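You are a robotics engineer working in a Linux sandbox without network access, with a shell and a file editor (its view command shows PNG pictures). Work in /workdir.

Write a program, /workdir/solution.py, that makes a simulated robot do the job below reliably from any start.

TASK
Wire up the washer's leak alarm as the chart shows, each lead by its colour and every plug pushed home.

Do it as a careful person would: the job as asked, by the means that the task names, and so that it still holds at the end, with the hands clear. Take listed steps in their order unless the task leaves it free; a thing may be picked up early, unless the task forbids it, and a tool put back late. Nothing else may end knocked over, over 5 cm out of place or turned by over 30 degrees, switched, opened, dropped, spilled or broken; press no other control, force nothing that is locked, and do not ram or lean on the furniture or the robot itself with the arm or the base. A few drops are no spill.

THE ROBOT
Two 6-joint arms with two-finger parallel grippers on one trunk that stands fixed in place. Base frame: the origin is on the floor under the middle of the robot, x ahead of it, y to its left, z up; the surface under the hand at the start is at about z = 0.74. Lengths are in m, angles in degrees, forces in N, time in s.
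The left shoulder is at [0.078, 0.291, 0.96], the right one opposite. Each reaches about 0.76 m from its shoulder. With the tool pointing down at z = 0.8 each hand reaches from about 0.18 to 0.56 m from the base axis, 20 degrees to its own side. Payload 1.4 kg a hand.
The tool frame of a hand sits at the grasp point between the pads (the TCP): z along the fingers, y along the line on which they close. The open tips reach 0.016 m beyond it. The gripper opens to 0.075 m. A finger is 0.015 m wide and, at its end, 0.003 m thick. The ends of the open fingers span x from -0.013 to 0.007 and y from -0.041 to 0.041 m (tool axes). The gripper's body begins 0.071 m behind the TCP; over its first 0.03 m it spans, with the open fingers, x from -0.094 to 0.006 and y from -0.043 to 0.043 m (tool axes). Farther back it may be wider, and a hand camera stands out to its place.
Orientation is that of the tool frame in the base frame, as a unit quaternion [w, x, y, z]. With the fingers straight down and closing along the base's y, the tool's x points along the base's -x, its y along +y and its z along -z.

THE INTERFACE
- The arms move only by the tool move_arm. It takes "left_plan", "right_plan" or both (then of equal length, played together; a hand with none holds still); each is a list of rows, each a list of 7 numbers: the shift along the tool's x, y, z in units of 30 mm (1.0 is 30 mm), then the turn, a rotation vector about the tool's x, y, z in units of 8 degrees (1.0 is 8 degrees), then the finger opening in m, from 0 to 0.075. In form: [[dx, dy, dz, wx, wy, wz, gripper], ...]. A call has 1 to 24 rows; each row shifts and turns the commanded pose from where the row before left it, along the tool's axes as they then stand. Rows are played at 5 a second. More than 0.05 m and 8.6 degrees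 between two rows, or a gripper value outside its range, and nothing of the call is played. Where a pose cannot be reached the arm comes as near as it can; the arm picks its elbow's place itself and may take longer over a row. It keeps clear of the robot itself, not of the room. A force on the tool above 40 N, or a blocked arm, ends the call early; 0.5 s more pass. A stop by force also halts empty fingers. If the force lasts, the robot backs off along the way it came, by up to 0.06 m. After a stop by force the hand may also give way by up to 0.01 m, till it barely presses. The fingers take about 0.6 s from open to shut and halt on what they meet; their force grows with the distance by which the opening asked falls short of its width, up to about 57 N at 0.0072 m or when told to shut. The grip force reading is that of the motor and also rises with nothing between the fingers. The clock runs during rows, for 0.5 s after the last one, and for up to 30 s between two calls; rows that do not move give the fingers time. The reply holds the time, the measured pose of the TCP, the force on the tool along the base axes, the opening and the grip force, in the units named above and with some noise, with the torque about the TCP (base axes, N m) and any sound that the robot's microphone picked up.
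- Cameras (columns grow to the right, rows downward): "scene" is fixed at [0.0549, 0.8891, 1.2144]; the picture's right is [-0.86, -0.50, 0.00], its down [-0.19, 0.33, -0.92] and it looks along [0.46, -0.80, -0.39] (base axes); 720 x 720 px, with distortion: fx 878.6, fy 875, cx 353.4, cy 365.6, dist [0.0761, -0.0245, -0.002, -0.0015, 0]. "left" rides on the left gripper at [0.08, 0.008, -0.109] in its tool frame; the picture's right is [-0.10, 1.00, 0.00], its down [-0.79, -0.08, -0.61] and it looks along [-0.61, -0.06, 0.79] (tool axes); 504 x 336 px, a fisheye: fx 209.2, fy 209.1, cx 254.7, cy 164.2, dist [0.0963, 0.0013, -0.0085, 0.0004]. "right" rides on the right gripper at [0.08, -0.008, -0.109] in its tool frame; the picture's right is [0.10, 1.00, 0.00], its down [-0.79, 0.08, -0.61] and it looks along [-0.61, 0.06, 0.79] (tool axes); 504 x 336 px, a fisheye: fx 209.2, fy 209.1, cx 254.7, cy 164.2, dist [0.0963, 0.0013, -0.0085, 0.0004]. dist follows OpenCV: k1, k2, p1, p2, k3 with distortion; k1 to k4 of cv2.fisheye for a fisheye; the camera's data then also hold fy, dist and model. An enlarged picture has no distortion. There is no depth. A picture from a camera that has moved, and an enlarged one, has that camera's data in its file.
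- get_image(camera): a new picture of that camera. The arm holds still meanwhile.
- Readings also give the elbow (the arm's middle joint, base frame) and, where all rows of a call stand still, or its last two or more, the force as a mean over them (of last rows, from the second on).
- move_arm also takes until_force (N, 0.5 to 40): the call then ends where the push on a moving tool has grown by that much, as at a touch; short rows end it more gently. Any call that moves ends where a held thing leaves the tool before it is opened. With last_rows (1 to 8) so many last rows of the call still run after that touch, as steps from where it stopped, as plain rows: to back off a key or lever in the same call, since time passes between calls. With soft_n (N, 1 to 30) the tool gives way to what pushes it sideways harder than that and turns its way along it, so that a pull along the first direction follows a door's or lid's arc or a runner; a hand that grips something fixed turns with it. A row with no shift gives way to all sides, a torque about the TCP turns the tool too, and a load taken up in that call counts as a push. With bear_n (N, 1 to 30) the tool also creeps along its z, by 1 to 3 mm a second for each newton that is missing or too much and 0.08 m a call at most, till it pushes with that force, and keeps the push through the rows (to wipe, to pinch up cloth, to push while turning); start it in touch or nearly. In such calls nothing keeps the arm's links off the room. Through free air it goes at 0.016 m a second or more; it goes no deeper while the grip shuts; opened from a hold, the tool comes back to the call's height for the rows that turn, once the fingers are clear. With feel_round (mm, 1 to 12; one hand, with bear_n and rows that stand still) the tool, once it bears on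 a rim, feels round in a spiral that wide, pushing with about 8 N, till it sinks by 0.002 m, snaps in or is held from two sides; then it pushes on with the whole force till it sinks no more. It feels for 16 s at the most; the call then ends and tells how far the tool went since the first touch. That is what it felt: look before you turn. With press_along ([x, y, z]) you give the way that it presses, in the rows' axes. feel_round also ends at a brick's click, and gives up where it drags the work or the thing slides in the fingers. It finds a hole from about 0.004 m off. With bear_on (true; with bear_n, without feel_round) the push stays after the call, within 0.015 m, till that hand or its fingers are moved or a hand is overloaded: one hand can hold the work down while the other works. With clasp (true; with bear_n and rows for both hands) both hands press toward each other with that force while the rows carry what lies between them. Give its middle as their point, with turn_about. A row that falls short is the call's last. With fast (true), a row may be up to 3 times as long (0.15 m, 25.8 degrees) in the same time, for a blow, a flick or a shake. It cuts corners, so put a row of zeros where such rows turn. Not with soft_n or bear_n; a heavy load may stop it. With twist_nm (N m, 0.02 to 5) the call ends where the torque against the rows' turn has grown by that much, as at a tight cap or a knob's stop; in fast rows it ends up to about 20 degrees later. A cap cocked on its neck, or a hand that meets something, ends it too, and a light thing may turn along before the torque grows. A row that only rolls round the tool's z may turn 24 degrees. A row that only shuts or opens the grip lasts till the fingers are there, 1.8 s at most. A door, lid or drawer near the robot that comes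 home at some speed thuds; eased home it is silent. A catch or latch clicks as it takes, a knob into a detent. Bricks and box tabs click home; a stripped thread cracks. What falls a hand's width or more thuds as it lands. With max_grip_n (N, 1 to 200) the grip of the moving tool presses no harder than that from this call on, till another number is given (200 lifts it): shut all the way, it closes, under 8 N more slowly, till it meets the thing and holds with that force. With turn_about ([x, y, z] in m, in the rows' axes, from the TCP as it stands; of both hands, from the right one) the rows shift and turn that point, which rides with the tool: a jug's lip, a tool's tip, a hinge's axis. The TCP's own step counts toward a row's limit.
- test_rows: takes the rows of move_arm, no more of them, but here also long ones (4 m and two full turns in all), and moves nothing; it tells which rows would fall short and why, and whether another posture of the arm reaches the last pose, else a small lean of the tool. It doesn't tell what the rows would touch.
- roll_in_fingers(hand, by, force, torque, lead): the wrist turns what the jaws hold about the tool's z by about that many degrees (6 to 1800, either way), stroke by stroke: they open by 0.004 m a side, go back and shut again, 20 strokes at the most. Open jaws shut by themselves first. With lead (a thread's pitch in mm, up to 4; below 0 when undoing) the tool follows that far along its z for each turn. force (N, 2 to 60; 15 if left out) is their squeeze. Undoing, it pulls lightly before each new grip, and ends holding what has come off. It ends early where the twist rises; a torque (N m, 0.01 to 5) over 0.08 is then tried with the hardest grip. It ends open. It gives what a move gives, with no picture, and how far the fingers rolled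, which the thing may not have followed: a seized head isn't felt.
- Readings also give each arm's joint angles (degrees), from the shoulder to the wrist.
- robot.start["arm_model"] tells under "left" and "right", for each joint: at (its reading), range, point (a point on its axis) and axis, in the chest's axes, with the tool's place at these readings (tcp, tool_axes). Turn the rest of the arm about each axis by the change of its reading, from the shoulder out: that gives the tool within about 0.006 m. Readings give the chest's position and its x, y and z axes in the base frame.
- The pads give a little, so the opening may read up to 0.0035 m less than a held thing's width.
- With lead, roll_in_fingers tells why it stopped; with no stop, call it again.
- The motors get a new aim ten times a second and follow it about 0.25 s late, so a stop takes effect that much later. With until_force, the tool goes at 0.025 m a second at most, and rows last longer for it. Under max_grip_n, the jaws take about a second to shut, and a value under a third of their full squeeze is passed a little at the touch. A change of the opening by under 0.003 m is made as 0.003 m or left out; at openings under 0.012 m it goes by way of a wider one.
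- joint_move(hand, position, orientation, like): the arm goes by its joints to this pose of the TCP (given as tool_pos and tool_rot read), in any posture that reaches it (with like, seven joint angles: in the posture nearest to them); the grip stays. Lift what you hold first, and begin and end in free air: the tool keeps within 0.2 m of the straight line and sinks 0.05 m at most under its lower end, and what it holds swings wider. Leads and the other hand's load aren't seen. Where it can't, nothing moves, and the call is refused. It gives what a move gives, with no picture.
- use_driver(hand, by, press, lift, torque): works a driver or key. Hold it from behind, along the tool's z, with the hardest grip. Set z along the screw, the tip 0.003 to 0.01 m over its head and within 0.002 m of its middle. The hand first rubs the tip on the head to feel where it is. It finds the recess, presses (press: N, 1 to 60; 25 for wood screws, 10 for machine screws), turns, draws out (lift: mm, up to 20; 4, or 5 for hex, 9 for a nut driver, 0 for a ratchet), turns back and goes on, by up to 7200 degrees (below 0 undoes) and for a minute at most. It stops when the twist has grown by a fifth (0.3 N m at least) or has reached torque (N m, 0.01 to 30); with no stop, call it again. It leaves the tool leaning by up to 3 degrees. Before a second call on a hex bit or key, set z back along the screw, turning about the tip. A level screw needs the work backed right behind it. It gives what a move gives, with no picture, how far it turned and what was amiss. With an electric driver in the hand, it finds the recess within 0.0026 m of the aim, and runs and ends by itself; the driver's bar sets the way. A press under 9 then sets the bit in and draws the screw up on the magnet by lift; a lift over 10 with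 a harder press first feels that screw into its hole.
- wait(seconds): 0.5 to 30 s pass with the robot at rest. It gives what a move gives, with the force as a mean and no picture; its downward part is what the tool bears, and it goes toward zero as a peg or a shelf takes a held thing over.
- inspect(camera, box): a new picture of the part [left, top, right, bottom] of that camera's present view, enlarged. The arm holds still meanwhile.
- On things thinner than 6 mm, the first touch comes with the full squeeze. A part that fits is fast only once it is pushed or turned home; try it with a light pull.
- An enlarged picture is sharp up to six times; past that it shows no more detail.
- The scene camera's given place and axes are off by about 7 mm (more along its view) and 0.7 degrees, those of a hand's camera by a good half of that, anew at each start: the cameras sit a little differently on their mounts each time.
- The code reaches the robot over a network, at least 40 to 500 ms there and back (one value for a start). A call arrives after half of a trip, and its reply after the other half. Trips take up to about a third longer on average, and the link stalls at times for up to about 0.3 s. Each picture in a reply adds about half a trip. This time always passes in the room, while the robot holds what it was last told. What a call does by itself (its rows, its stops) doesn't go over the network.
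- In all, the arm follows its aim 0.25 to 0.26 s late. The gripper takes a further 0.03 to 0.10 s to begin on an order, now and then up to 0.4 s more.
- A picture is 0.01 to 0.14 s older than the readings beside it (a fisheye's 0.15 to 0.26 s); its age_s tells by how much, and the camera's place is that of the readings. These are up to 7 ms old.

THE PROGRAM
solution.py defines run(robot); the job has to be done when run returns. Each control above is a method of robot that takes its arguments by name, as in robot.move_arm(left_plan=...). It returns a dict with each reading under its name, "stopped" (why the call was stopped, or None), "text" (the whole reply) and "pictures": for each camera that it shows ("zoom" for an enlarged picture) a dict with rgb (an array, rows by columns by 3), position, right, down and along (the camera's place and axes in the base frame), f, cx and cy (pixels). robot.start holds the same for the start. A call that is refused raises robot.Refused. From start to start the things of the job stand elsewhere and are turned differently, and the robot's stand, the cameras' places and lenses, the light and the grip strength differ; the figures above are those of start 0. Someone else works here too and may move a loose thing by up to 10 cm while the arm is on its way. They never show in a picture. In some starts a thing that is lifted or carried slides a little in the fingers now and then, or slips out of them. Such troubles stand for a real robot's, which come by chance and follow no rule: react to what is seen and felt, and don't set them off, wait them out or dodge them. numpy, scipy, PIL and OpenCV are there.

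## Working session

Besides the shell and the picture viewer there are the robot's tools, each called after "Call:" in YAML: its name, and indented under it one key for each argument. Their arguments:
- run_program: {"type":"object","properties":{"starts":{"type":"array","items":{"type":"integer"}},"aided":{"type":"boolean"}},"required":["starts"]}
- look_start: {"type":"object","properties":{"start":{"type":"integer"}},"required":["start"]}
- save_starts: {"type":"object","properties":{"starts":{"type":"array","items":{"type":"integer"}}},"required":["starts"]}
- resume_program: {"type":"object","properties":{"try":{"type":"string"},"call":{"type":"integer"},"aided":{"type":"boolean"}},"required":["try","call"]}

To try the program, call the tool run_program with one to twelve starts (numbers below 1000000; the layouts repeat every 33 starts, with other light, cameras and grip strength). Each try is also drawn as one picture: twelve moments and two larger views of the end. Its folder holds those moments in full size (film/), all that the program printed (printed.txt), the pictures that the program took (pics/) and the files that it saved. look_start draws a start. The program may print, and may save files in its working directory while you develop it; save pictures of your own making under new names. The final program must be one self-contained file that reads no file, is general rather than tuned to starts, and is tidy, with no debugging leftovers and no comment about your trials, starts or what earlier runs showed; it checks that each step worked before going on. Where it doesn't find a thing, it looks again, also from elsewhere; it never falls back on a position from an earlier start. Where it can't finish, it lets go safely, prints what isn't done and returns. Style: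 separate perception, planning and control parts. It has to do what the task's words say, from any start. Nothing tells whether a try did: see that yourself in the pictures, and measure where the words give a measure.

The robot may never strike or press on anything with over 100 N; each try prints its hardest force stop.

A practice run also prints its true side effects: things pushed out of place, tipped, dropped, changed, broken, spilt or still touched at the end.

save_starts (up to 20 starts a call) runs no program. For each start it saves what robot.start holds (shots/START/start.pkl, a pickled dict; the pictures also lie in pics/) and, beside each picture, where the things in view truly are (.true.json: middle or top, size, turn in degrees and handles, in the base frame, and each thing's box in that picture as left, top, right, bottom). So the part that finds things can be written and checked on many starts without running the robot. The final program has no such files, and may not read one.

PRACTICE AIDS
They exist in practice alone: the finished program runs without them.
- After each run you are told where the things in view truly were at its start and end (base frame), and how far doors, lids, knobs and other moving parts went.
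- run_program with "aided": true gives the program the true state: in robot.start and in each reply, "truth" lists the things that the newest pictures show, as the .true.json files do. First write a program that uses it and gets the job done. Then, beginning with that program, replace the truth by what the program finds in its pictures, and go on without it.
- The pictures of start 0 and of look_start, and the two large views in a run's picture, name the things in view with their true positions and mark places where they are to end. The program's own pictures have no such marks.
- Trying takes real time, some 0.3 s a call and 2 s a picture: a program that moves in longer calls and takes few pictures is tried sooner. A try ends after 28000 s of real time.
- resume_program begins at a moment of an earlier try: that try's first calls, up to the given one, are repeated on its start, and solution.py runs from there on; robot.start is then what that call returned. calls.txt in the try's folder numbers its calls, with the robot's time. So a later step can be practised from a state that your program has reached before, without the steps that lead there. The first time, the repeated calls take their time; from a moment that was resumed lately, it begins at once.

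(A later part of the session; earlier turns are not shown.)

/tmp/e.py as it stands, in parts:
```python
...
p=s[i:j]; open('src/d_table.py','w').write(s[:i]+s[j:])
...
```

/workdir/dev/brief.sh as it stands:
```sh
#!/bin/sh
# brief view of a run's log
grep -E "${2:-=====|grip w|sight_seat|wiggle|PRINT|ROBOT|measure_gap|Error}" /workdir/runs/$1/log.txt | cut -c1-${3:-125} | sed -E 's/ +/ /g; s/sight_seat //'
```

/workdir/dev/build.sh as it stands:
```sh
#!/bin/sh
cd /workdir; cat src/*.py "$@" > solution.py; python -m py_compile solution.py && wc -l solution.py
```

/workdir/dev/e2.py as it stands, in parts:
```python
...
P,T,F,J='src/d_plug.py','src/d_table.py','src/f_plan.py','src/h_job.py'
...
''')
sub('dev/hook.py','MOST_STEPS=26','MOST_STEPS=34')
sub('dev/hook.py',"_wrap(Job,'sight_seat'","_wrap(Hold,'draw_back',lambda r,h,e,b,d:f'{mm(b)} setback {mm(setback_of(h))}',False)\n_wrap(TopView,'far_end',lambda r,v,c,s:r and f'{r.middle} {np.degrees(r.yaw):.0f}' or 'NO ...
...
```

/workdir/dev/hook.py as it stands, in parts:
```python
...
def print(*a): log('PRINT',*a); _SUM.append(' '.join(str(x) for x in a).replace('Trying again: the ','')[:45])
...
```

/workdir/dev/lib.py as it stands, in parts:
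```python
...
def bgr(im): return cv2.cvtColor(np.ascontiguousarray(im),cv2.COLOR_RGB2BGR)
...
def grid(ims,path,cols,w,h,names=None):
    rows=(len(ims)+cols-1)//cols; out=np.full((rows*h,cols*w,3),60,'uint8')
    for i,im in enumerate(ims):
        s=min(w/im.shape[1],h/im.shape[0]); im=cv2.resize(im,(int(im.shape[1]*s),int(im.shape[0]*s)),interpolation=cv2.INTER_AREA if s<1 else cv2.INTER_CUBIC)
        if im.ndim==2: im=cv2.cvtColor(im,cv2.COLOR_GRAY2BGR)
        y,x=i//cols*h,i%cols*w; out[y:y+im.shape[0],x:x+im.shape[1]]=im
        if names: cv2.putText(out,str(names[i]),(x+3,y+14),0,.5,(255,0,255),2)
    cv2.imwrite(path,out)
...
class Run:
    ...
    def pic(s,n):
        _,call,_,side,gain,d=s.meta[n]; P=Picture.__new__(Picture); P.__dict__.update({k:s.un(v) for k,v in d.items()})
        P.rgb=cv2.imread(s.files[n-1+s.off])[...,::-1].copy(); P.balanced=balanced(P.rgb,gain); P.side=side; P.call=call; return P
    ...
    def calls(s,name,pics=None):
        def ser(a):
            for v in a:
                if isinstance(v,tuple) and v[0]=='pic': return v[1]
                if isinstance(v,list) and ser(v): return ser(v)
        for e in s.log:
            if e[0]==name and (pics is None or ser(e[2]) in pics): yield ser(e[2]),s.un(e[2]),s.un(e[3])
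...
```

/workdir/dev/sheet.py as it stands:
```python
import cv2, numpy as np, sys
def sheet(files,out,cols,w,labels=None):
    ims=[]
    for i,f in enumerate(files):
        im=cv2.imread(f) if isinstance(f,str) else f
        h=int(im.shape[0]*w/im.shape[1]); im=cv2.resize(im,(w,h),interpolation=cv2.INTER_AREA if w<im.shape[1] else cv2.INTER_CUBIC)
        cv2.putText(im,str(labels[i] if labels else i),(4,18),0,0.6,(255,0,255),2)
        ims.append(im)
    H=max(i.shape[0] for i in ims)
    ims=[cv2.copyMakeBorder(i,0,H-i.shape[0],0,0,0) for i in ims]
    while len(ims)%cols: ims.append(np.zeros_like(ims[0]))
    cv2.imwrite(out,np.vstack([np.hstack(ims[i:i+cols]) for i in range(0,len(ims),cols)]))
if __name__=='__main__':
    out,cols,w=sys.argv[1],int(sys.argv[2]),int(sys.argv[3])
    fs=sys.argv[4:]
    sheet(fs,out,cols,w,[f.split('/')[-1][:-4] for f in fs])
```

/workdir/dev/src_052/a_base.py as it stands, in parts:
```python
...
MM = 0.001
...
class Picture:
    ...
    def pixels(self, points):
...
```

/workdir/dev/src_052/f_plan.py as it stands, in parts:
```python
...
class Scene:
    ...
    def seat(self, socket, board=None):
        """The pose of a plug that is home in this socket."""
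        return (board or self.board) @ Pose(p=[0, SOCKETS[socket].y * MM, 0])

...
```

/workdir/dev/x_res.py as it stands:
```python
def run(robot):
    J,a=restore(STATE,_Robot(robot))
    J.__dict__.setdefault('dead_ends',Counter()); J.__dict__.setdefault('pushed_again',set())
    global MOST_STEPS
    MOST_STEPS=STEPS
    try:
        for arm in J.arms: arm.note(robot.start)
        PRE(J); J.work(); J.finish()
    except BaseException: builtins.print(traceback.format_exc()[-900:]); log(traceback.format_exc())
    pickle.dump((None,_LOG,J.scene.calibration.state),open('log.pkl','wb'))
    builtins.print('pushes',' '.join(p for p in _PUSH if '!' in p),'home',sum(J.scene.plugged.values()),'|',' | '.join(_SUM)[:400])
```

```bash
cd /workdir; dev/brief.sh '050*'; cat > dev/x_cfg.py <<'E'
STATE='/workdir/runs/049_start33/state335step.pkl'; STEPS=6
def PRE(J): J.doubtful=set()
E
dev/build.sh dev/hook.py dev/x_res.py dev/x_cfg.py
```

```text
[2 p1] measure_gap 5.2
[2 p1] push_again ===== green sensor
[4 p2] measure_gap 5.2
[10 p4] grip w 12.5 z 46.6 F [0.6, 1.7, 2.3]
[12 p5] wiggle F 13 [] encgap 4.1 w 12.5
[14 p7] front [-7.1 -0.3 -0.1] tip [-0.2 -0. ] yp [ 0.3 -0.2]
[15 p7] wiggle F 16 [] encgap 6.5 w 12.5
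[17 p9] front [-6.3 0.1 -0.2] tip [ 0.2 -0.2] yp [0.4 0.2]
[18 p9] wiggle F 16 [] encgap 6.1 w 12.5
[20 p11] front [-5.9 0.5 -0.7] tip [ 0.5 -0.2] yp [ 0.1 -2.1]
[21 p11] wiggle F 16 [] encgap 5.1 w 12.5
[23 p13] front [-5. -0. -0.1] tip [ 0.1 -0.8] yp [0.4 3. ]
[24 p13] wiggle F 20 ['snap'] encgap 1.9 w 12.5
[25 p13] wiggle F 20 ['snap'] encgap 1.9 w 12.5
[30 p14] measure_gap -0.3
[32 p15] connect ===== green -> controller sensor left [ 0.431 -0.006] yaw 36 tilt 30 behind 0.000
[41 p17] grip w 12.5 z 23.3 F [0.4, 0.5, 6.1]
[48 p20] front [-32.8 -0.6 2.6] tip [-0.5 2.6] yp [0.2 0.1]
[52 p22] front [-13.9 5.5 0.3] tip [5.4 0.3] yp [-0.3 -0.1]
[58 p24] front [-15.7 1.6 0.1] tip [1.6 0.1] yp [ 0.3 -0. ]
[64 p26] front [-17.9 -1. 0.5] tip [-1. 0.5] yp [ 0.1 -0. ]
[65 p26] wiggle F 6.0 [] encgap 13.8 w 12.5
[67 p28] front [-15.2 -2.3 -3.1] tip [-2.6 -3.2] yp [-0.9 0.4]
[74 p30] front [-18. -0.7 -0.2] tip [-0.7 -0.1] yp [-0. -0.2]
[75 p30] wiggle F 6.0 [] encgap 8.9 w 12.5
[77 p32] front [-8. 0.2 -0.7] tip [ 0.2 -0.6] yp [-0.1 -0.4]
[78 p32] wiggle F 13 [] encgap 4.8 w 12.5
[80 p34] front [-5.5 0.2 -0.3] tip [ 0.1 -0.3] yp [-0.5 -0.1]
[81 p34] wiggle F 16 [] encgap 4.3 w 12.5
[83 p36] front [-4.8 0.1 -0. ] tip [-0.1 -0.1] yp [-0.6 0.2]
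[84 p36] wiggle F 16 [] encgap 4.5 w 12.5
[86 p38] front [-4.4 0.8 -0.5] tip [ 0.7 -0.1] yp [-0.6 -1.8]
[87 p38] wiggle F 16 [] encgap 3.9 w 12.5
[89 p40] front [-3.8 0.4 -0.1] tip [ 0.3 -0.8] yp [-0.7 2.9]
[90 p40] wiggle F 20 ['snap'] encgap 0.8 w 12.5
[91 p40] wiggle F 20 ['snap'] encgap 1.1 w 12.5
[96 p41] measure_gap -0.5
[97 p41] PRINT Not done: the red plug at controller hot, the red plug at hot valve
2395 solution.py
```

Call:
resume_program:
  try: "049_start33"
  call: 335

```text
start 33: the program ran to its end; ended at 795 s after 212 calls; force stops 0; side effects: none; picture: runs/051_start33/film.png
truly, at the start (base frame, m): blue lead middle [0.24, 0.174, 0.743]; blue plug middle [0.358, 0.201, 0.747], turned -99.0 degrees; blue plug middle [0.343, 0.111, 0.747], turned -99.0 degrees; red lead middle [0.402, 0.45, 0.743]; red plug middle [0.523, 0.459, 0.747], turned -108.0 degrees; red plug middle [0.494, 0.372, 0.747], turned -108.0 degrees; yellow lead middle [0.26, -0.032, 0.744]; yellow plug middle [0.369, 0.02, 0.747], turned -83.0 degrees; yellow plug middle [0.374, -0.065, 0.747], turned -85.0 degrees; green lead middle [0.307, 0.041, 0.743]; green plug middle [0.433, 0.065, 0.747], turned -103.0 degrees; green plug middle [0.398, -0.027, 0.747], turned -96.0 degrees; black lead middle [0.562, -0.363, 0.743]; black plug middle [0.661, -0.297, 0.747], turned -79.0 degrees; black plug middle [0.678, -0.388, 0.747], turned -79.0 degrees
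truly, at the end (base frame, m): blue lead middle [0.386, 0.211, 0.758]; blue plug middle [0.474, 0.136, 0.778], turned -90.0 degrees; blue plug middle [0.474, 0.282, 0.778], turned -90.0 degrees; red lead middle [0.366, 0.152, 0.772]; red plug middle [0.474, 0.096, 0.778], turned -90.0 degrees; red plug middle [0.474, 0.2, 0.778], turned 90.0 degrees; yellow lead middle [0.367, -0.015, 0.758]; yellow plug middle [0.474, 0.056, 0.778], turned -90.0 degrees; yellow plug middle [0.474, -0.087, 0.778], turned -90.0 degrees; green lead middle [0.345, -0.242, 0.756]; green plug middle [0.474, -0.243, 0.778], turned 90.0 degrees; green plug middle [0.413, -0.148, 0.747], turned 123.0 degrees; black lead middle [0.372, -0.119, 0.762]; black plug middle [0.472, -0.024, 0.778], turned -89.0 degrees; black plug middle [0.471, -0.166, 0.778], turned -87.0 degrees
pushes 20!, 20!, 20!, 20!, 20!, 20!, home 9 | Trying again: another lead is caught above th | shift green | shift green | Not done: the green plug at controller sensor
```

```bash
cd /workdir; dev/brief.sh '051*' '=====|PRINT|ROBOT' 170
```

```text
[4 p2] connect ===== green -> sensor right [ 0.409 -0.029] yaw -4 tilt 30 behind 0.000
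[12 p5] PRINT Trying again: another lead is caught above the green plug
[18 p6] connect ===== red -> controller hot left [0.536 0.452] yaw -16 tilt 30 behind 0.000
[67 p27] connect ===== red -> hot valve left [0.454 0.308] yaw 32 tilt 36 behind 0.000
[119 p50] shift ===== green right [0.407 0.069] yaw -15 tilt 30 behind 0.040 TO [ 0.378 -0.221] yaw -15 plug [ 0.42 -0.23]
[137 p53] connect ===== green -> sensor right [ 0.42 -0.234] yaw -20 tilt 30 behind 0.000
[197 p79] shift ===== green right [ 0.348 -0.095] yaw 42 tilt 15 behind 0.090 TO [ 0.383 -0.218] yaw 81 plug [ 0.4 -0.13]
[212 p81] PRINT Not done: the green plug at controller sensor
```

```bash
cd /workdir; sed -i 's/^MOST_STEPS=34$/MOST_STEPS=40/' dev/hook.py; dev/build.sh dev/hook.py; rm -rf dev/src_052; cp -r src dev/src_052; df -h /workdir | tail -1; python -c "print([(s,s%33) for s in range(1000,1012)])"
```

```text
2382 solution.py
/dev/vda        252G  9.0G   73G  12% /
[(1000, 10), (1001, 11), (1002, 12), (1003, 13), (1004, 14), (1005, 15), (1006, 16), (1007, 17), (1008, 18), (1009, 19), (1010, 20), (1011, 21)]
```

Call:
run_program:
  starts: [1000,1001,1002,1003,1004,1005,1006,1007,1008,1009,1010,1011]

```text
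start 1000: the program ran to its end; ended at 1218 s after 739 calls; force stops 0; side effects: none; picture: runs/052_start1000/film.png
truly, at the start (base frame, m): blue lead middle [0.314, 0.145, 0.743]; blue plug middle [0.427, 0.189, 0.747], turned -91.0 degrees; blue plug middle [0.425, 0.097, 0.747], turned -91.0 degrees; red lead middle [0.406, 0.298, 0.743]; red plug middle [0.469, 0.401, 0.747], turned -54.0 degrees; red plug middle [0.523, 0.327, 0.747], turned -54.0 degrees; yellow lead middle [0.249, -0.042, 0.744]; yellow plug middle [0.366, -0.028, 0.747], turned -105.0 degrees; yellow plug middle [0.348, -0.117, 0.747], turned -106.0 degrees; green lead middle [0.319, -0.027, 0.743]; green plug middle [0.433, 0.013, 0.747], turned -93.0 degrees; green plug middle [0.428, -0.079, 0.747], turned -93.0 degrees; black lead middle [0.496, -0.374, 0.743]; black plug middle [0.623, -0.367, 0.747], turned -122.0 degrees; black plug middle [0.575, -0.445, 0.747], turned -121.0 degrees
truly, at the end (base frame, m): blue lead middle [0.369, 0.142, 0.759]; blue plug middle [0.474, 0.232, 0.778], turned -90.0 degrees; blue plug middle [0.474, 0.086, 0.778], turned -90.0 degrees; red lead middle [0.366, 0.097, 0.762]; red plug middle [0.474, 0.046, 0.778], turned -90.0 degrees; red plug middle [0.474, 0.15, 0.778], turned 90.0 degrees; yellow lead middle [0.367, -0.064, 0.758]; yellow plug middle [0.474, 0.006, 0.778], turned -90.0 degrees; yellow plug middle [0.474, -0.137, 0.778], turned -90.0 degrees; green lead middle [0.385, -0.163, 0.759]; green plug middle [0.474, -0.034, 0.778], turned -89.0 degrees; green plug middle [0.474, -0.293, 0.778], turned -90.0 degrees; black lead middle [0.372, -0.139, 0.771]; black plug middle [0.472, -0.215, 0.777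], turned 91.0 degrees; black plug middle [0.472, -0.074, 0.778], turned -90.0 degrees
pushes 16!, 20!, 13!, 20!, 13!, 20!, 20!, 20!, 16!, 20!, 20!, 20!, 13!, 20!, 13!, 20!, 13!, 20!, 16!, 20!, home 10 | shift green | shift red | shift red | shift black | black plug came out of the battery socket | All leads are plugged in as the chart shows.

start 1001: the program ran to its end; ended at 919 s after 714 calls; force stops 0; side effects: none; picture: runs/052_start1001/film.png
truly, at the start (base frame, m): blue lead middle [0.308, 0.303, 0.744]; blue plug middle [0.436, 0.307, 0.747], turned -105.0 degrees; blue plug middle [0.392, 0.224, 0.747], turned -110.0 degrees; red lead middle [0.56, 0.474, 0.743]; red plug middle [0.652, 0.543, 0.747], turned -69.0 degrees; red plug middle [0.684, 0.457, 0.747], turned -69.0 degrees; yellow lead middle [0.285, 0.055, 0.743]; yellow plug middle [0.4, 0.092, 0.747], turned -94.0 degrees; yellow plug middle [0.393, 0.001, 0.747], turned -94.0 degrees; green lead middle [0.362, 0.242, 0.743]; green plug middle [0.483, 0.235, 0.747], turned -115.0 degrees; green plug middle [0.441, 0.152, 0.747], turned -116.0 degrees; black lead middle [0.51, -0.359, 0.743]; black plug middle [0.586, -0.268, 0.747], turned -62.0 degrees; black plug middle [0.629, -0.349, 0.747], turned -62.0 degrees
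truly, at the end (base frame, m): blue lead middle [0.417, 0.31, 0.756]; blue plug middle [0.524, 0.382, 0.778], turned -90.0 degrees; blue plug middle [0.524, 0.236, 0.778], turned -90.0 degrees; red lead middle [0.425, 0.236, 0.773]; red plug middle [0.524, 0.196, 0.778], turned -90.0 degrees; red plug middle [0.524, 0.3, 0.778], turned 92.0 degrees; yellow lead middle [0.416, 0.082, 0.759]; yellow plug middle [0.524, 0.156, 0.778], turned -90.0 degrees; yellow plug middle [0.524, 0.013, 0.778], turned -90.0 degrees; green lead middle [0.445, -0.019, 0.769]; green plug middle [0.524, -0.143, 0.778], turned -90.0 degrees; green plug middle [0.524, 0.116, 0.778], turned -89.0 degrees; black lead middle [0.434, 0.012, 0.761]; black plug middle [0.522, -0.065, 0.778], turned -91.0 degrees; black plug middle [0.522, 0.076, 0.778], turned -90.0 degrees
pushes 16!, 20!, 20!, 20!, 16!, 20!, 13!, 20!, 13!, 20!, 20!, 20!, 16!, 20!, 13!, 20!, 16!, 20!, 16!, 20!, home 10 | shift green | shift green | fingers came down on something | shift red | Trying again: no room for the fingers at the  | shift red | shift black | All leads are plugged in as the chart shows.

start 1002: the program ran to its end; ended at 812 s after 556 calls; force stops 0; side effects: none; picture: runs/052_start1002/film.png
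truly, at the start (base frame, m): blue lead middle [0.303, 0.214, 0.743]; blue plug middle [0.396, 0.291, 0.747], turned -73.0 degrees; blue plug middle [0.423, 0.203, 0.747], turned -73.0 degrees; red lead middle [0.441, 0.48, 0.743]; red plug middle [0.536, 0.554, 0.747], turned -75.0 degrees; red plug middle [0.561, 0.465, 0.747], turned -75.0 degrees; yellow lead middle [0.256, -0.112, 0.743]; yellow plug middle [0.35, -0.036, 0.747], turned -73.0 degrees; yellow plug middle [0.376, -0.124, 0.747], turned -73.0 degrees; green lead middle [0.285, 0.101, 0.743]; green plug middle [0.398, 0.145, 0.747], turned -91.0 degrees; green plug middle [0.396, 0.053, 0.747], turned -91.0 degrees; black lead middle [0.517, -0.345, 0.743]; black plug middle [0.604, -0.264, 0.747], turned -70.0 degrees; black plug middle [0.636, -0.35, 0.747], turned -70.0 degrees
truly, at the end (base frame, m): blue lead middle [0.367, 0.258, 0.757]; blue plug middle [0.474, 0.332, 0.778], turned -90.0 degrees; blue plug middle [0.474, 0.186, 0.778], turned -90.0 degrees; red lead middle [0.366, 0.203, 0.773]; red plug middle [0.474, 0.146, 0.778], turned -90.0 degrees; red plug middle [0.474, 0.25, 0.778], turned 90.0 degrees; yellow lead middle [0.367, 0.034, 0.759]; yellow plug middle [0.474, 0.106, 0.778], turned -90.0 degrees; yellow plug middle [0.474, -0.037, 0.778], turned -90.0 degrees; green lead middle [0.383, -0.064, 0.763]; green plug middle [0.474, 0.066, 0.778], turned -90.0 degrees; green plug middle [0.474, -0.193, 0.778], turned -90.0 degrees; black lead middle [0.373, -0.058, 0.77]; black plug middle [0.472, -0.115, 0.778], turned 93.0 degrees; black plug middle [0.472, 0.026, 0.778], turned -90.0 degrees
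pushes 13!, 20!, 13!, 20!, 13!, 20!, 13!, 20!, 16!, 20!, 13!, 20!, 16!, 20!, 16!, 20!, 16!, 20!, 13!, 20!, home 10 | shift red | shift red | All leads are plugged in as the chart shows.

start 1003: the program ran to its end; ended at 1220 s after 723 calls; force stops 0; side effects: none; picture: runs/052_start1003/film.png
truly, at the start (base frame, m): blue lead middle [0.259, 0.172, 0.743]; blue plug middle [0.369, 0.223, 0.747], turned -87.0 degrees; blue plug middle [0.373, 0.131, 0.747], turned -87.0 degrees; red lead middle [0.5, 0.377, 0.743]; red plug middle [0.596, 0.445, 0.747], turned -74.0 degrees; red plug middle [0.621, 0.356, 0.747], turned -74.0 degrees; yellow lead middle [0.247, -0.188, 0.743]; yellow plug middle [0.325, -0.096, 0.747], turned -63.0 degrees; yellow plug middle [0.367, -0.178, 0.747], turned -63.0 degrees; green lead middle [0.311, 0.064, 0.743]; green plug middle [0.432, 0.067, 0.747], turned -111.0 degrees; green plug middle [0.399, -0.018, 0.747], turned -111.0 degrees; black lead middle [0.457, -0.38, 0.743]; black plug middle [0.575, -0.36, 0.747], turned -103.0 degrees; black plug middle [0.553, -0.45, 0.747], turned -103.0 degrees
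truly, at the end (base frame, m): blue lead middle [0.389, 0.21, 0.756]; blue plug middle [0.474, 0.136, 0.778], turned -90.0 degrees; blue plug middle [0.473, 0.282, 0.778], turned -89.0 degrees; red lead middle [0.368, 0.151, 0.772]; red plug middle [0.474, 0.096, 0.778], turned -90.0 degrees; red plug middle [0.474, 0.2, 0.778], turned 90.0 degrees; yellow lead middle [0.37, -0.024, 0.772]; yellow plug middle [0.474, -0.087, 0.778], turned 90.0 degrees; yellow plug middle [0.474, 0.056, 0.778], turned -90.0 degrees; green lead middle [0.384, -0.108, 0.766]; green plug middle [0.474, 0.016, 0.778], turned -90.0 degrees; green plug middle [0.474, -0.243, 0.778], turned -90.0 degrees; black lead middle [0.389, -0.108, 0.765]; black plug middle [0.472, -0.165, 0.778], turned 90.0 degrees; black plug middle [0.472, -0.024, 0.778], turned -90.0 degrees
pushes 13!, 20!, 13!, 20!, 16!, 20!, 16!, 20!, 20!, 20!, 16!, 20!, 13!, 20!, 13!, 20!, 16!, 20!, 13!, 20!, home 10 | again cold valve | Trying again: no room for the fingers at the  | shift yellow | shift yellow | shift green | shift red | fingers came down on something | shift red | shift red | All leads are plugged in as the chart shows.

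start 1004: the program ran to its end; ended at 830 s after 550 calls; force stops 0; side effects: none; picture: runs/052_start1004/film.png
truly, at the start (base frame, m): blue lead middle [0.316, 0.242, 0.743]; blue plug middle [0.418, 0.307, 0.747], turned -80.0 degrees; blue plug middle [0.434, 0.217, 0.747], turned -80.0 degrees; red lead middle [0.514, 0.505, 0.743]; red plug middle [0.634, 0.521, 0.747], turned -105.0 degrees; red plug middle [0.61, 0.432, 0.747], turned -105.0 degrees; yellow lead middle [0.249, 0.007, 0.744]; yellow plug middle [0.359, 0.056, 0.747], turned -86.0 degrees; yellow plug middle [0.363, -0.035, 0.747], turned -88.0 degrees; green lead middle [0.276, 0.029, 0.743]; green plug middle [0.367, 0.099, 0.747], turned -81.0 degrees; green plug middle [0.4, 0.012, 0.747], turned -75.0 degrees; black lead middle [0.544, -0.374, 0.743]; black plug middle [0.63, -0.293, 0.747], turned -69.0 degrees; black plug middle [0.662, -0.379, 0.747], turned -69.0 degrees; wiring chart middle [0.714, 0.187, 0.873], turned -91.0 degrees
truly, at the end (base frame, m): blue lead middle [0.367, 0.26, 0.759]; blue plug middle [0.474, 0.332, 0.778], turned -90.0 degrees; blue plug middle [0.474, 0.186, 0.778], turned -90.0 degrees; red lead middle [0.368, 0.206, 0.776]; red plug middle [0.474, 0.146, 0.778], turned -90.0 degrees; red plug middle [0.474, 0.25, 0.778], turned 89.0 degrees; yellow lead middle [0.367, 0.032, 0.759]; yellow plug middle [0.474, 0.106, 0.778], turned -90.0 degrees; yellow plug middle [0.474, -0.037, 0.778], turned -90.0 degrees; green lead middle [0.384, -0.061, 0.762]; green plug middle [0.474, 0.066, 0.778], turned -90.0 degrees; green plug middle [0.474, -0.193, 0.778], turned -91.0 degrees; black lead middle [0.366, -0.039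, 0.76]; black plug middle [0.472, 0.026, 0.778], turned -90.0 degrees; black plug middle [0.472, -0.115, 0.778], turned -90.0 degrees
pushes 13!, 20!, 13!, 20!, 16!, 20!, 16!, 20!, 13!, 20!, 13!, 20!, 13!, 20!, 16!, 20!, 13!, 20!, 20!, 20!, home 10 | shift red | shift black | All leads are plugged in as the chart shows.

start 1005: the program ran to its end; ended at 876 s after 624 calls; force stops 1, the hardest at 40 N; side effects: none; picture: runs/052_start1005/film.png
truly, at the start (base frame, m): blue lead middle [0.275, 0.218, 0.743]; blue plug middle [0.378, 0.278, 0.747], turned -82.0 degrees; blue plug middle [0.393, 0.188, 0.747], turned -85.0 degrees; red lead middle [0.339, 0.427, 0.743]; red plug middle [0.4, 0.531, 0.747], turned -53.0 degrees; red plug middle [0.456, 0.457, 0.747], turned -53.0 degrees; yellow lead middle [0.242, -0.099, 0.743]; yellow plug middle [0.349, -0.042, 0.747], turned -84.0 degrees; yellow plug middle [0.358, -0.133, 0.747], turned -84.0 degrees; green lead middle [0.309, 0.119, 0.743]; green plug middle [0.428, 0.145, 0.747], turned -97.0 degrees; green plug middle [0.41, 0.055, 0.747], turned -101.0 degrees; black lead middle [0.521, -0.28, 0.743]; black plug middle [0.64, -0.254, 0.747], turned -105.0 degrees; black plug middle [0.617, -0.343, 0.747], turned -105.0 degrees
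truly, at the end (base frame, m): blue lead middle [0.367, 0.258, 0.759]; blue plug middle [0.474, 0.332, 0.778], turned -90.0 degrees; blue plug middle [0.474, 0.186, 0.778], turned -90.0 degrees; red lead middle [0.364, 0.196, 0.759]; red plug middle [0.474, 0.25, 0.778], turned -90.0 degrees; red plug middle [0.474, 0.146, 0.778], turned -90.0 degrees; yellow lead middle [0.385, 0.039, 0.759]; yellow plug middle [0.474, -0.037, 0.778], turned -91.0 degrees; yellow plug middle [0.474, 0.106, 0.778], turned -89.0 degrees; green lead middle [0.388, -0.061, 0.758]; green plug middle [0.474, 0.066, 0.778], turned -90.0 degrees; green plug middle [0.474, -0.193, 0.778], turned -90.0 degrees; black lead middle [0.371, -0.052, 0.768]; black plug middle [0.472, -0.115, 0.778], turned 90.0 degrees; black plug middle [0.472, 0.026, 0.778], turned -89.0 degrees
pushes 13!, 20!, 13!, 20!, 16!, 20!, 16!, 20!, 16!, 20!, 16!, 20!, 13!, 20!, 13!, 20!, 13!, 20!, 16!, 20!, home 10 | shift black | right arm did not get where it was sent | shift black | Trying again: another lead is caught above th | shift yellow | All leads are plugged in as the chart shows.

start 1006: the program ran to its end; ended at 891 s after 623 calls; force stops 0; side effects: none; picture: runs/052_start1006/film.png
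truly, at the start (base frame, m): blue lead middle [0.325, 0.149, 0.743]; blue plug middle [0.436, 0.196, 0.747], turned -90.0 degrees; blue plug middle [0.437, 0.104, 0.747], turned -90.0 degrees; red lead middle [0.378, 0.486, 0.743]; red plug middle [0.499, 0.49, 0.747], turned -111.0 degrees; red plug middle [0.466, 0.404, 0.747], turned -111.0 degrees; yellow lead middle [0.325, -0.133, 0.743]; yellow plug middle [0.423, -0.063, 0.747], turned -77.0 degrees; yellow plug middle [0.444, -0.152, 0.747], turned -77.0 degrees; green lead middle [0.359, 0.013, 0.743]; green plug middle [0.467, 0.067, 0.747], turned -86.0 degrees; green plug middle [0.473, -0.025, 0.747], turned -86.0 degrees; black lead middle [0.575, -0.386, 0.743]; black plug middle [0.672, -0.317, 0.747], turned -77.0 degrees; black plug middle [0.692, -0.407, 0.747], turned -77.0 degrees
truly, at the end (base frame, m): blue lead middle [0.435, 0.212, 0.761]; blue plug middle [0.524, 0.136, 0.778], turned -90.0 degrees; blue plug middle [0.524, 0.282, 0.778], turned -89.0 degrees; red lead middle [0.416, 0.152, 0.771]; red plug middle [0.524, 0.096, 0.778], turned -90.0 degrees; red plug middle [0.524, 0.2, 0.777], turned 90.0 degrees; yellow lead middle [0.417, -0.015, 0.758]; yellow plug middle [0.524, 0.056, 0.778], turned -90.0 degrees; yellow plug middle [0.524, -0.087, 0.778], turned -90.0 degrees; green lead middle [0.434, -0.111, 0.762]; green plug middle [0.524, 0.016, 0.778], turned -90.0 degrees; green plug middle [0.524, -0.243, 0.778], turned -91.0 degrees; black lead middle [0.416, -0.093, 0.76]; black plug middle [0.522, -0.024, 0.778], turned -90.0 degrees; black plug middle [0.522, -0.165, 0.778], turned -90.0 degrees
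pushes 13!, 20!, 16!, 20!, 16!, 20!, 16!, 20!, 20!, 20!, 16!, 20!, 20!, 20!, 16!, 20!, 13!, 20!, 16!, 20!, home 10 | shift green | shift black | All leads are plugged in as the chart shows.

start 1007: the program ran to its end; ended at 799 s after 570 calls; force stops 1, the hardest at 40 N; side effects: none; picture: runs/052_start1007/film.png
truly, at the start (base frame, m): blue lead middle [0.305, 0.11, 0.743]; blue plug middle [0.396, 0.19, 0.747], turned -71.0 degrees; blue plug middle [0.426, 0.104, 0.747], turned -71.0 degrees; red lead middle [0.509, 0.49, 0.743]; red plug middle [0.629, 0.471, 0.747], turned -122.0 degrees; red plug middle [0.58, 0.392, 0.747], turned -122.0 degrees; yellow lead middle [0.297, -0.192, 0.743]; yellow plug middle [0.377, -0.101, 0.747], turned -64.0 degrees; yellow plug middle [0.418, -0.184, 0.747], turned -64.0 degrees; green lead middle [0.289, -0.024, 0.743]; green plug middle [0.395, 0.034, 0.747], turned -84.0 degrees; green plug middle [0.405, -0.058, 0.747], turned -84.0 degrees; black lead middle [0.317, -0.358, 0.743]; black plug middle [0.426, -0.311, 0.747], turned -89.0 degrees; black plug middle [0.427, -0.403, 0.747], turned -89.0 degrees
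truly, at the end (base frame, m): blue lead middle [0.367, 0.208, 0.759]; blue plug middle [0.474, 0.282, 0.778], turned -90.0 degrees; blue plug middle [0.474, 0.136, 0.778], turned -90.0 degrees; red lead middle [0.364, 0.146, 0.759]; red plug middle [0.474, 0.2, 0.778], turned -90.0 degrees; red plug middle [0.474, 0.096, 0.778], turned -90.0 degrees; yellow lead middle [0.367, -0.019, 0.759]; yellow plug middle [0.474, 0.056, 0.778], turned -90.0 degrees; yellow plug middle [0.474, -0.087, 0.778], turned -90.0 degrees; green lead middle [0.383, -0.111, 0.764]; green plug middle [0.474, 0.016, 0.778], turned -90.0 degrees; green plug middle [0.474, -0.243, 0.778], turned -91.0 degrees; black lead middle [0.366, -0.094, 0.758]; black plug middle [0.472, -0.024, 0.778], turned -90.0 degrees; black plug middle [0.471, -0.165, 0.778], turned -91.0 degrees
pushes 13!, 20!, 13!, 20!, 16!, 20!, 13!, 20!, 20!, 20!, 16!, 20!, 13!, 20!, 13!, 20!, 13!, 20!, 16!, 20!, home 10 | shift green | All leads are plugged in as the chart shows.

start 1008: the program ran to its end; ended at 846 s after 603 calls; force stops 0; side effects: none; picture: runs/052_start1008/film.png
truly, at the start (base frame, m): blue lead middle [0.264, 0.167, 0.743]; blue plug middle [0.382, 0.191, 0.747], turned -101.0 degrees; blue plug middle [0.365, 0.101, 0.747], turned -101.0 degrees; red lead middle [0.523, 0.354, 0.743]; red plug middle [0.602, 0.404, 0.747], turned -59.0 degrees; red plug middle [0.65, 0.325, 0.747], turned -59.0 degrees; yellow lead middle [0.273, -0.168, 0.743]; yellow plug middle [0.359, -0.083, 0.747], turned -68.0 degrees; yellow plug middle [0.394, -0.168, 0.747], turned -68.0 degrees; green lead middle [0.322, 0.039, 0.743]; green plug middle [0.432, 0.098, 0.747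], turned -89.0 degrees; green plug middle [0.433, 0.007, 0.747], turned -89.0 degrees; black lead middle [0.339, -0.347, 0.743]; black plug middle [0.396, -0.242, 0.747], turned -52.0 degrees; black plug middle [0.453, -0.314, 0.747], turned -52.0 degrees; wiring chart middle [0.717, -0.039, 0.873], turned -85.0 degrees
truly, at the end (base frame, m): blue lead middle [0.366, 0.21, 0.759]; blue plug middle [0.474, 0.282, 0.778], turned -90.0 degrees; blue plug middle [0.474, 0.136, 0.778], turned -90.0 degrees; red lead middle [0.375, 0.158, 0.757]; red plug middle [0.474, 0.2, 0.778], turned -90.0 degrees; red plug middle [0.474, 0.096, 0.778], turned 90.0 degrees; yellow lead middle [0.366, -0.016, 0.758]; yellow plug middle [0.474, 0.056, 0.778], turned -90.0 degrees; yellow plug middle [0.474, -0.087, 0.778], turned -90.0 degrees; green lead middle [0.383, -0.118, 0.764]; green plug middle [0.474, 0.016, 0.778], turned -90.0 degrees; green plug middle [0.474, -0.243, 0.778], turned -91.0 degrees; black lead middle [0.366, -0.096, 0.758]; black plug middle [0.472, -0.024, 0.778], turned -89.0 degrees; black plug middle [0.472, -0.165, 0.778], turned -90.0 degrees
pushes 13!, 20!, 20!, 20!, 13!, 20!, 20!, 20!, 20!, 20!, 16!, 20!, 13!, 20!, 20!, 20!, 13!, 20!, 16!, 20!, home 10 | shift blue | shift red | All leads are plugged in as the chart shows.

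start 1009: the program ran to its end; ended at 951 s after 676 calls; force stops 0; side effects: none; picture: runs/052_start1009/film.png
truly, at the start (base frame, m): blue lead middle [0.313, 0.117, 0.743]; blue plug middle [0.434, 0.111, 0.747], turned -115.0 degrees; blue plug middle [0.394, 0.027, 0.747], turned -115.0 degrees; red lead middle [0.559, 0.378, 0.743]; red plug middle [0.655, 0.447, 0.747], turned -74.0 degrees; red plug middle [0.681, 0.358, 0.747], turned -74.0 degrees; yellow lead middle [0.332, -0.113, 0.743]; yellow plug middle [0.449, -0.081, 0.747], turned -97.0 degrees; yellow plug middle [0.437, -0.172, 0.747], turned -97.0 degrees; green lead middle [0.363, 0.0, 0.743]; green plug middle [0.474, 0.048, 0.747], turned -89.0 degrees; green plug middle [0.476, -0.044, 0.747], turned -89.0 degrees; black lead middle [0.387, -0.349, 0.743]; black plug middle [0.459, -0.255, 0.747], turned -60.0 degrees; black plug middle [0.505, -0.334, 0.747], turned -60.0 degrees
truly, at the end (base frame, m): blue lead middle [0.417, 0.2, 0.765]; blue plug middle [0.523, 0.282, 0.778], turned -89.0 degrees; blue plug middle [0.524, 0.136, 0.778], turned -90.0 degrees; red lead middle [0.418, 0.146, 0.773]; red plug middle [0.524, 0.096, 0.778], turned -90.0 degrees; red plug middle [0.524, 0.2, 0.778], turned 90.0 degrees; yellow lead middle [0.42, -0.037, 0.76]; yellow plug middle [0.524, 0.056, 0.778], turned -90.0 degrees; yellow plug middle [0.524, -0.087, 0.778], turned -90.0 degrees; green lead middle [0.433, -0.111, 0.766]; green plug middle [0.524, 0.016, 0.778], turned -90.0 degrees; green plug middle [0.524, -0.243, 0.778], turned -90.0 degrees; black lead middle [0.42, -0.075, 0.757]; black plug middle [0.522, -0.024, 0.778], turned -90.0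 degrees; black plug middle [0.522, -0.165, 0.778], turned -90.0 degrees
pushes 13!, 20!, 16!, 20!, 13!, 20!, 13!, 20!, 16!, 20!, 16!, 20!, 16!, 20!, 13!, 20!, 13!, 20!, 13!, 20!, home 10 | shift blue | shift green | shift red | left arm did not get where it was sent | shift red | left arm did not get where it was sent | shift red | All leads are plugged in as the chart shows.

start 1010: the program ran to its end; ended at 903 s after 661 calls; force stops 0; side effects: none; picture: runs/052_start1010/film.png
truly, at the start (base frame, m): blue lead middle [0.244, -0.014, 0.744]; blue plug middle [0.335, 0.06, 0.747], turned -74.0 degrees; blue plug middle [0.364, -0.011, 0.747], turned -68.0 degrees; red lead middle [0.426, 0.46, 0.743]; red plug middle [0.544, 0.437, 0.747], turned -123.0 degrees; red plug middle [0.494, 0.36, 0.747], turned -123.0 degrees; yellow lead middle [0.288, -0.238, 0.743]; yellow plug middle [0.388, -0.17, 0.747], turned -78.0 degrees; yellow plug middle [0.407, -0.26, 0.747], turned -78.0 degrees; green lead middle [0.317, -0.005, 0.743]; green plug middle [0.429, 0.039, 0.747], turned -90.0 degrees; green plug middle [0.429, -0.053, 0.747], turned -88.0 degrees; black lead middle [0.364, -0.374, 0.743]; black plug middle [0.479, -0.4, 0.747], turned -125.0 degrees; black plug middle [0.426, -0.475, 0.747], turned -125.0 degrees
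truly, at the end (base frame, m): blue lead middle [0.367, 0.159, 0.759]; blue plug middle [0.474, 0.232, 0.778], turned -90.0 degrees; blue plug middle [0.474, 0.086, 0.778], turned -90.0 degrees; red lead middle [0.364, 0.097, 0.759]; red plug middle [0.474, 0.15, 0.778], turned -90.0 degrees; red plug middle [0.474, 0.046, 0.778], turned -90.0 degrees; yellow lead middle [0.367, -0.064, 0.759]; yellow plug middle [0.474, 0.006, 0.778], turned -90.0 degrees; yellow plug middle [0.474, -0.137, 0.778], turned -90.0 degrees; green lead middle [0.383, -0.163, 0.763]; green plug middle [0.474, -0.034, 0.778], turned -89.0 degrees; green plug middle [0.473, -0.293, 0.778], turned -91.0 degrees; black lead middle [0.374, -0.148, 0.772]; black plug middle [0.472, -0.215, 0.779], turned -81.0 degrees; black plug middle [0.472, -0.074, 0.778], turned -89.0 degrees
pushes 13!, 20!, 13!, 20!, 16!, 20!, 20!, 20!, 13!, 20!, 13!, 20!, 13!, 20!, 16!, 20!, 20!, 20!, 13!, 20!, home 10 | shift blue | shift blue | shift black | All leads are plugged in as the chart shows.

start 1011: the program ran to its end; ended at 1020 s after 662 calls; force stops 0; side effects: none; picture: runs/052_start1011/film.png
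truly, at the start (base frame, m): blue lead middle [0.346, 0.183, 0.743]; blue plug middle [0.45, 0.244, 0.747], turned -82.0 degrees; blue plug middle [0.463, 0.153, 0.747], turned -82.0 degrees; red lead middle [0.553, 0.541, 0.743]; red plug middle [0.669, 0.509, 0.747], turned -128.0 degrees; red plug middle [0.612, 0.436, 0.747], turned -128.0 degrees; yellow lead middle [0.279, -0.011, 0.744]; yellow plug middle [0.378, 0.059, 0.747], turned -74.0 degrees; yellow plug middle [0.398, -0.03, 0.747], turned -78.0 degrees; green lead middle [0.323, 0.075, 0.743]; green plug middle [0.451, 0.109, 0.747], turned -96.0 degrees; green plug middle [0.415, 0.012, 0.747], turned -93.0 degrees; black lead middle [0.548, -0.277, 0.743]; black plug middle [0.668, -0.246, 0.747], turned -104.0 degrees; black plug middle [0.645, -0.335, 0.747], turned -104.0 degrees
truly, at the end (base frame, m): blue lead middle [0.417, 0.259, 0.759]; blue plug middle [0.524, 0.332, 0.778], turned -90.0 degrees; blue plug middle [0.524, 0.186, 0.778], turned -90.0 degrees; red lead middle [0.415, 0.197, 0.758]; red plug middle [0.524, 0.25, 0.778], turned -90.0 degrees; red plug middle [0.524, 0.146, 0.778], turned -90.0 degrees; yellow lead middle [0.44, -0.016, 0.762]; yellow plug middle [0.524, 0.106, 0.778], turned -90.0 degrees; yellow plug middle [0.524, -0.037, 0.778], turned -90.0 degrees; green lead middle [0.436, -0.056, 0.76]; green plug middle [0.524, 0.066, 0.778], turned -90.0 degrees; green plug middle [0.524, -0.193, 0.778], turned -90.0 degrees; black lead middle [0.422, -0.067, 0.761]; black plug middle [0.522, 0.026, 0.778], turned -89.0 degrees; black plug middle [0.521, -0.115, 0.778], turned -89.0 degrees
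pushes 16!, 20!, 16!, 20!, 13!, 20!, 13!, 20!, 16!, 20!, 20!, 20!, 13!, 20!, 16!, 20!, 13!, 20!, 20!, 20!, home 10 | right arm did not get where it was sent | shift red | shift black | shift green | All leads are plugged in as the chart shows.
```

```bash
cd /workdir; ls runs/052_start1010 | grep -v state; ls runs/052_start1010/film | tail -4; for r in 1003 1007 1009 1010 1011; do echo $r; grep measure_gap runs/052_start$r/log.txt | tail -12 | sed 's/ measure_gap//; s/\[[0-9]* //; s/\] */:/' | tr '\n' ' '; echo; done; grep -h "passed its limit" -B3 runs/052_start100[57]/log.txt | cut -c1-160
```

```text
calls.txt
film
film.png
log.pkl
log.txt
pics
printed.txt
solution.py
08_572s.png
09_669s.png
10_784s.png
11_903s.png
1003
p220:-0.3 p252:-0.1 p253:1.1 p254:-0.1 p255:-0.3 p256:-0.3 p257:0.2 p258:-0.4 p259:-0.4 p260:0.3 p261:-0.3 p262:-0.6 
1007
p186:-0.4 p203:0.0 p204:-0.1 p205:-0.0 p206:-0.4 p207:-0.3 p208:0.2 p209:-0.6 p210:-0.2 p211:0.4 p212:0.4 p213:-0.2 
1009
p195:-0.1 p229:0.1 p230:0.4 p231:0.1 p232:-0.2 p233:-0.0 p234:0.4 p235:-0.7 p236:-0.3 p237:0.1 p238:-0.3 p239:-0.5 
1010
p209:-0.1 p231:-0.8 p232:0.2 p233:0.2 p234:-0.0 p235:-0.0 p236:0.3 p237:-0.4 p238:-0.2 p239:0.2 p240:-0.7 p241:-0.4 
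1011
p205:-0.3 p231:-0.5 p232:0.1 p233:0.3 p234:-0.2 p235:-0.1 p236:0.5 p237:-0.6 p238:-0.2 p239:0.5 p240:0.4 p241:-0.4 
[361 p134]   touch -2:-0.5/5.8 -6:-0.8/7.1 fwd 0.3
[362 p134]   grip w 2.2 z 19.0 F [-1.6, 0.6, 7.0]
[365 p134] PRINT Trying again: the right arm did not get where it was sent
[366 p134]   ROBOT move_arm stopped in row 7 (right hand): the force on the tool passed its limit at 40 N (the reading []
--
[29 p12]   settle [-0.3  0.2 -0.1] [ 0.1 -0.1  0.1]
[30 p13]   measure_plug [0.3881 0.1991 0.7485] [20.4 -1.5  0. ] d [-0.6 -2.   1.6]
[32 p13]   touch -2:-0.4/5.3 -6:-0.9/9.5 fwd 0.2
[33 p13]   ROBOT move_arm stopped in row 1 (left hand): the force on the tool passed its limit at 40 N (the readings []
```

```bash
cd /workdir; cat > dev/t53.py <<'E'
import sys; ARGS=sys.argv[1:]
exec(open('/workdir/dev/lib.py').read())
ims=[];names=[]
for a in ARGS:
    run,n=a.split(':'); R=Run(run); P=R.pic(int(n))
    (_,args,gap),=R.calls('measure_gap',[int(n)]); seat=args[2]
    c=P.pixels(seat([-.008,0,0])); h=int(28*MM*P.focal[0]/seat.p[2])
    ims.append(cv2.getRectSubPix(bgr(P.rgb),(2*h,2*h),tuple(map(float,c)))[::-1,::-1].copy()); names.append(f'{a} {gap/MM:.1f}')
grid(ims,'view/a.png',5,340,340,names)
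E
python dev/t53.py 052_start1003:253 052_start1009:230 052_start1010:240 052_start1010:241 052_start1011:240 052_start1007:212 052_start1010:232 052_start1010:238 052_start1011:241 052_start1007:213
```

```text
(no output)
```

View /workdir/view/a.png

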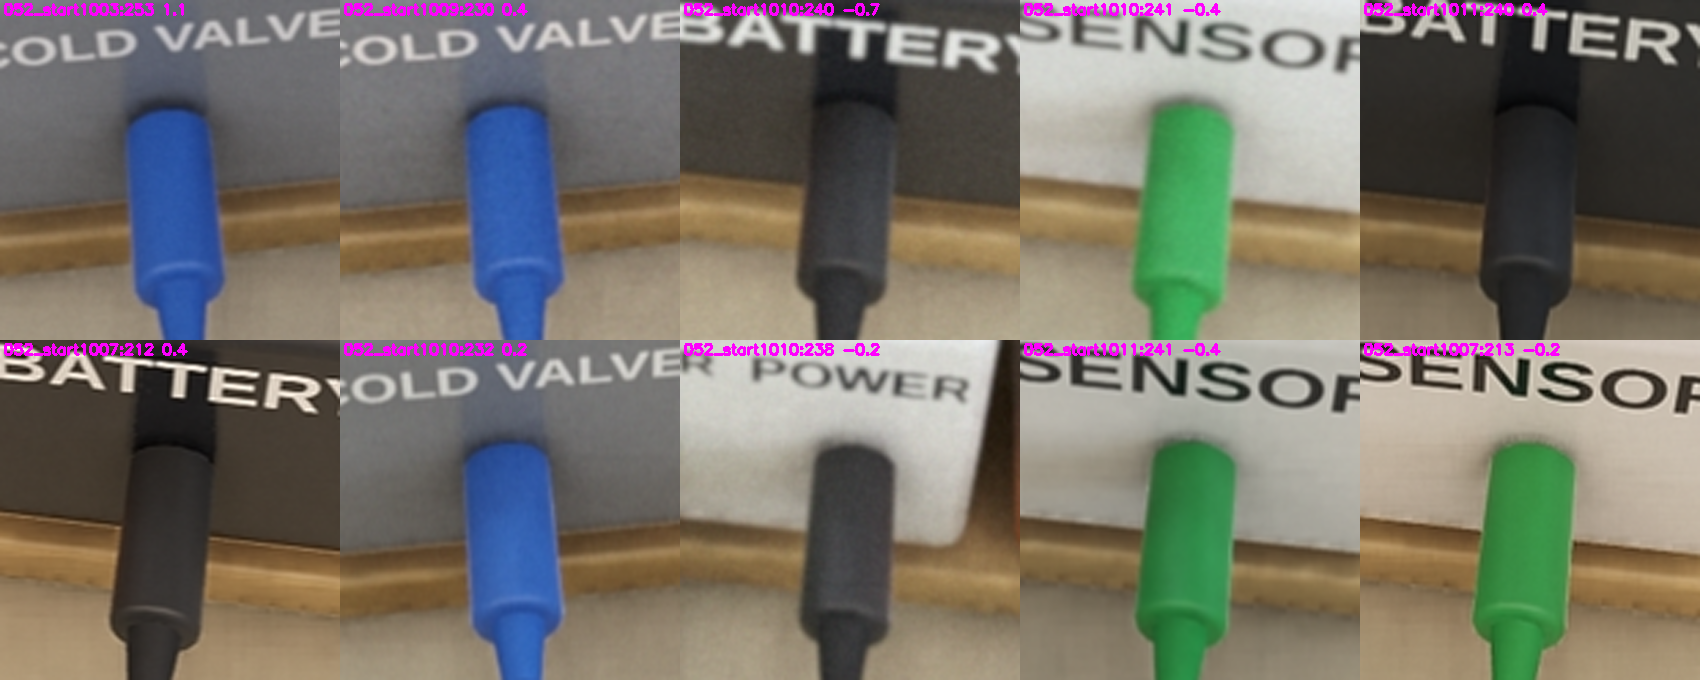

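```bash
cd /workdir; grep -E "=====|grip w|sight_seat|wiggle|PRINT|ROBOT|measure_gap" runs/052_start1003/log.txt | head -40 | cut -c1-130; cat dev/t39.py; python dev/t39.py 052; python dev/t39.py 049
```

```text
[24 p11] connect ===== blue -> cold valve left [0.384 0.128] yaw 0 tilt 30 behind 0.000
[32 p13]   grip w 12.2 z 19.0 F [-2.2, 0.7, 8.0]
[39 p16]   sight_seat front [-28.1  -3.8   2.5] tip [-3.9  2.5] yp [-0.3  0.3]
[43 p18]   sight_seat front [-9.6  7.   3.5] tip [7.  3.7] yp [ 0.2 -0.7]
[50 p20]   sight_seat front [-18.1  -0.1   0.5] tip [0.  0.3] yp [0.5 0.9]
[51 p20]   wiggle F 6.0 [] encgap 8.2 w 12.1
[53 p22]   sight_seat front [-7.4  0.6  1.3] tip [0.5 1.5] yp [-0.4 -0.9]
[54 p22]   wiggle F 13 [] encgap 5.5 w 12.1
[56 p24]   sight_seat front [-5.2  0.6  0.9] tip [0.5 0.9] yp [-0.2  0.1]
[57 p24]   wiggle F 16 [] encgap 4.7 w 12.3
[59 p26]   sight_seat front [-5.   0.5  0.3] tip [0.4 0.2] yp [-0.4  0.5]
[60 p26]   wiggle F 16 [] encgap 4.9 w 12.1
[62 p28]   sight_seat front [-4.9  0.5  0.9] tip [0.3 1.3] yp [-0.4 -1.8]
[63 p28]   wiggle F 16 [] encgap 4.3 w 12.3
[65 p30]   sight_seat front [-4.5  0.4  1.3] tip [0.4 1.2] yp [-0.1  0.3]
[66 p30]   wiggle F 20 [] encgap 3.3 w 12.3
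[68 p32]   sight_seat front [-3.7  0.5  1.7] tip [0.5 1.6] yp [-0.   0.3]
[69 p32]   wiggle F 20 [] encgap 3.7 w 12.3
[71 p34]   sight_seat front [-3.4  0.5  1.2] tip [0.4 1.7] yp [-0.3 -2. ]
[72 p34]   wiggle F 20 [] encgap 2.6 w 12.3
[74 p36]   sight_seat front [-2.8  0.4  2.1] tip [0.3 1.7] yp [-0.3  1.5]
[75 p36]   ROBOT move_arm stopped in row 8 (left hand): the arm was blocked; the commanded pose is now the measured  []
[75 p36]   wiggle F 24 [] encgap 2.7 w 12.3
[77 p38]   sight_seat front [-3.1  0.3  2.4] tip [0.3 2.1] yp [0.2 1.2]
[78 p38]   wiggle F -4.0 [] encgap 2.4 w 12.3
[80 p40]   sight_seat front [-2.2  0.5  1.4] tip [0.4 1.4] yp [-0.2 -0.3]
[85 p41]   measure_gap 1.7
[85 p41] push_again ===== blue cold valve
[87 p42]   measure_gap 1.6
[96 p44]   grip w 12.2 z 49.3 F [0.5, -0.4, 2.3]
[98 p45]   wiggle F 13 ['snap'] encgap 1.0 w 12.3
[99 p45]   wiggle F 20 ['snap'] encgap 0.6 w 12.2
[104 p46]   measure_gap 1.1
[106 p47] connect ===== blue -> controller cold left [0.403 0.231] yaw -80 tilt 30 behind 0.000
[114 p49]   grip w 12.5 z 19.7 F [-1.2, 1.5, 9.1]
[121 p52]   sight_seat front [-28.4  -1.    4. ] tip [-1.   4.2] yp [-0.1 -0.8]
[125 p54]   sight_seat front [-11.7   5.3   0.7] tip [5.2 0.7] yp [-0.2 -0.2]
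[132 p56]   sight_seat front [-16.4   1.3  -1.3] tip [ 1.4 -1.3] yp [ 0.4 -0.2]
[138 p58]   sight_seat front [-19.6   0.8  -2.1] tip [ 0.8 -2.2] yp [-0.1  0.5]
[144 p60]   sight_seat front [-19.1  -0.6  -1.2] tip [-0.6 -1.2] yp [0.  0.2]
import re,glob,sys,numpy as np
G=[]
for d in sorted(sum((glob.glob(f'/workdir/runs/{r}_start*') for r in sys.argv[1:]),[])):
    w=None
    for l in open(d+'/log.txt'):
        if 'wiggle' in l and 'snap' in l: w=float(re.search(r'encgap (\S+)',l)[1])
        if 'measure_gap' in l and w is not None: G.append((w,float(l.split()[-1]))); w=None
G=np.array(G); G=G[np.isfinite(G[:,1])]; print(len(G),np.percentile(G[:,1],[5,25,50,75,90,95,100]),np.corrcoef(G.T)[0,1])
120 [-0.7   -0.4   -0.2    0.025  0.1    0.205  1.1  ] -0.0649980204924948
99 [-0.6  -0.4  -0.2  -0.    0.2   0.21  0.4 ] 0.06918577494201938
```

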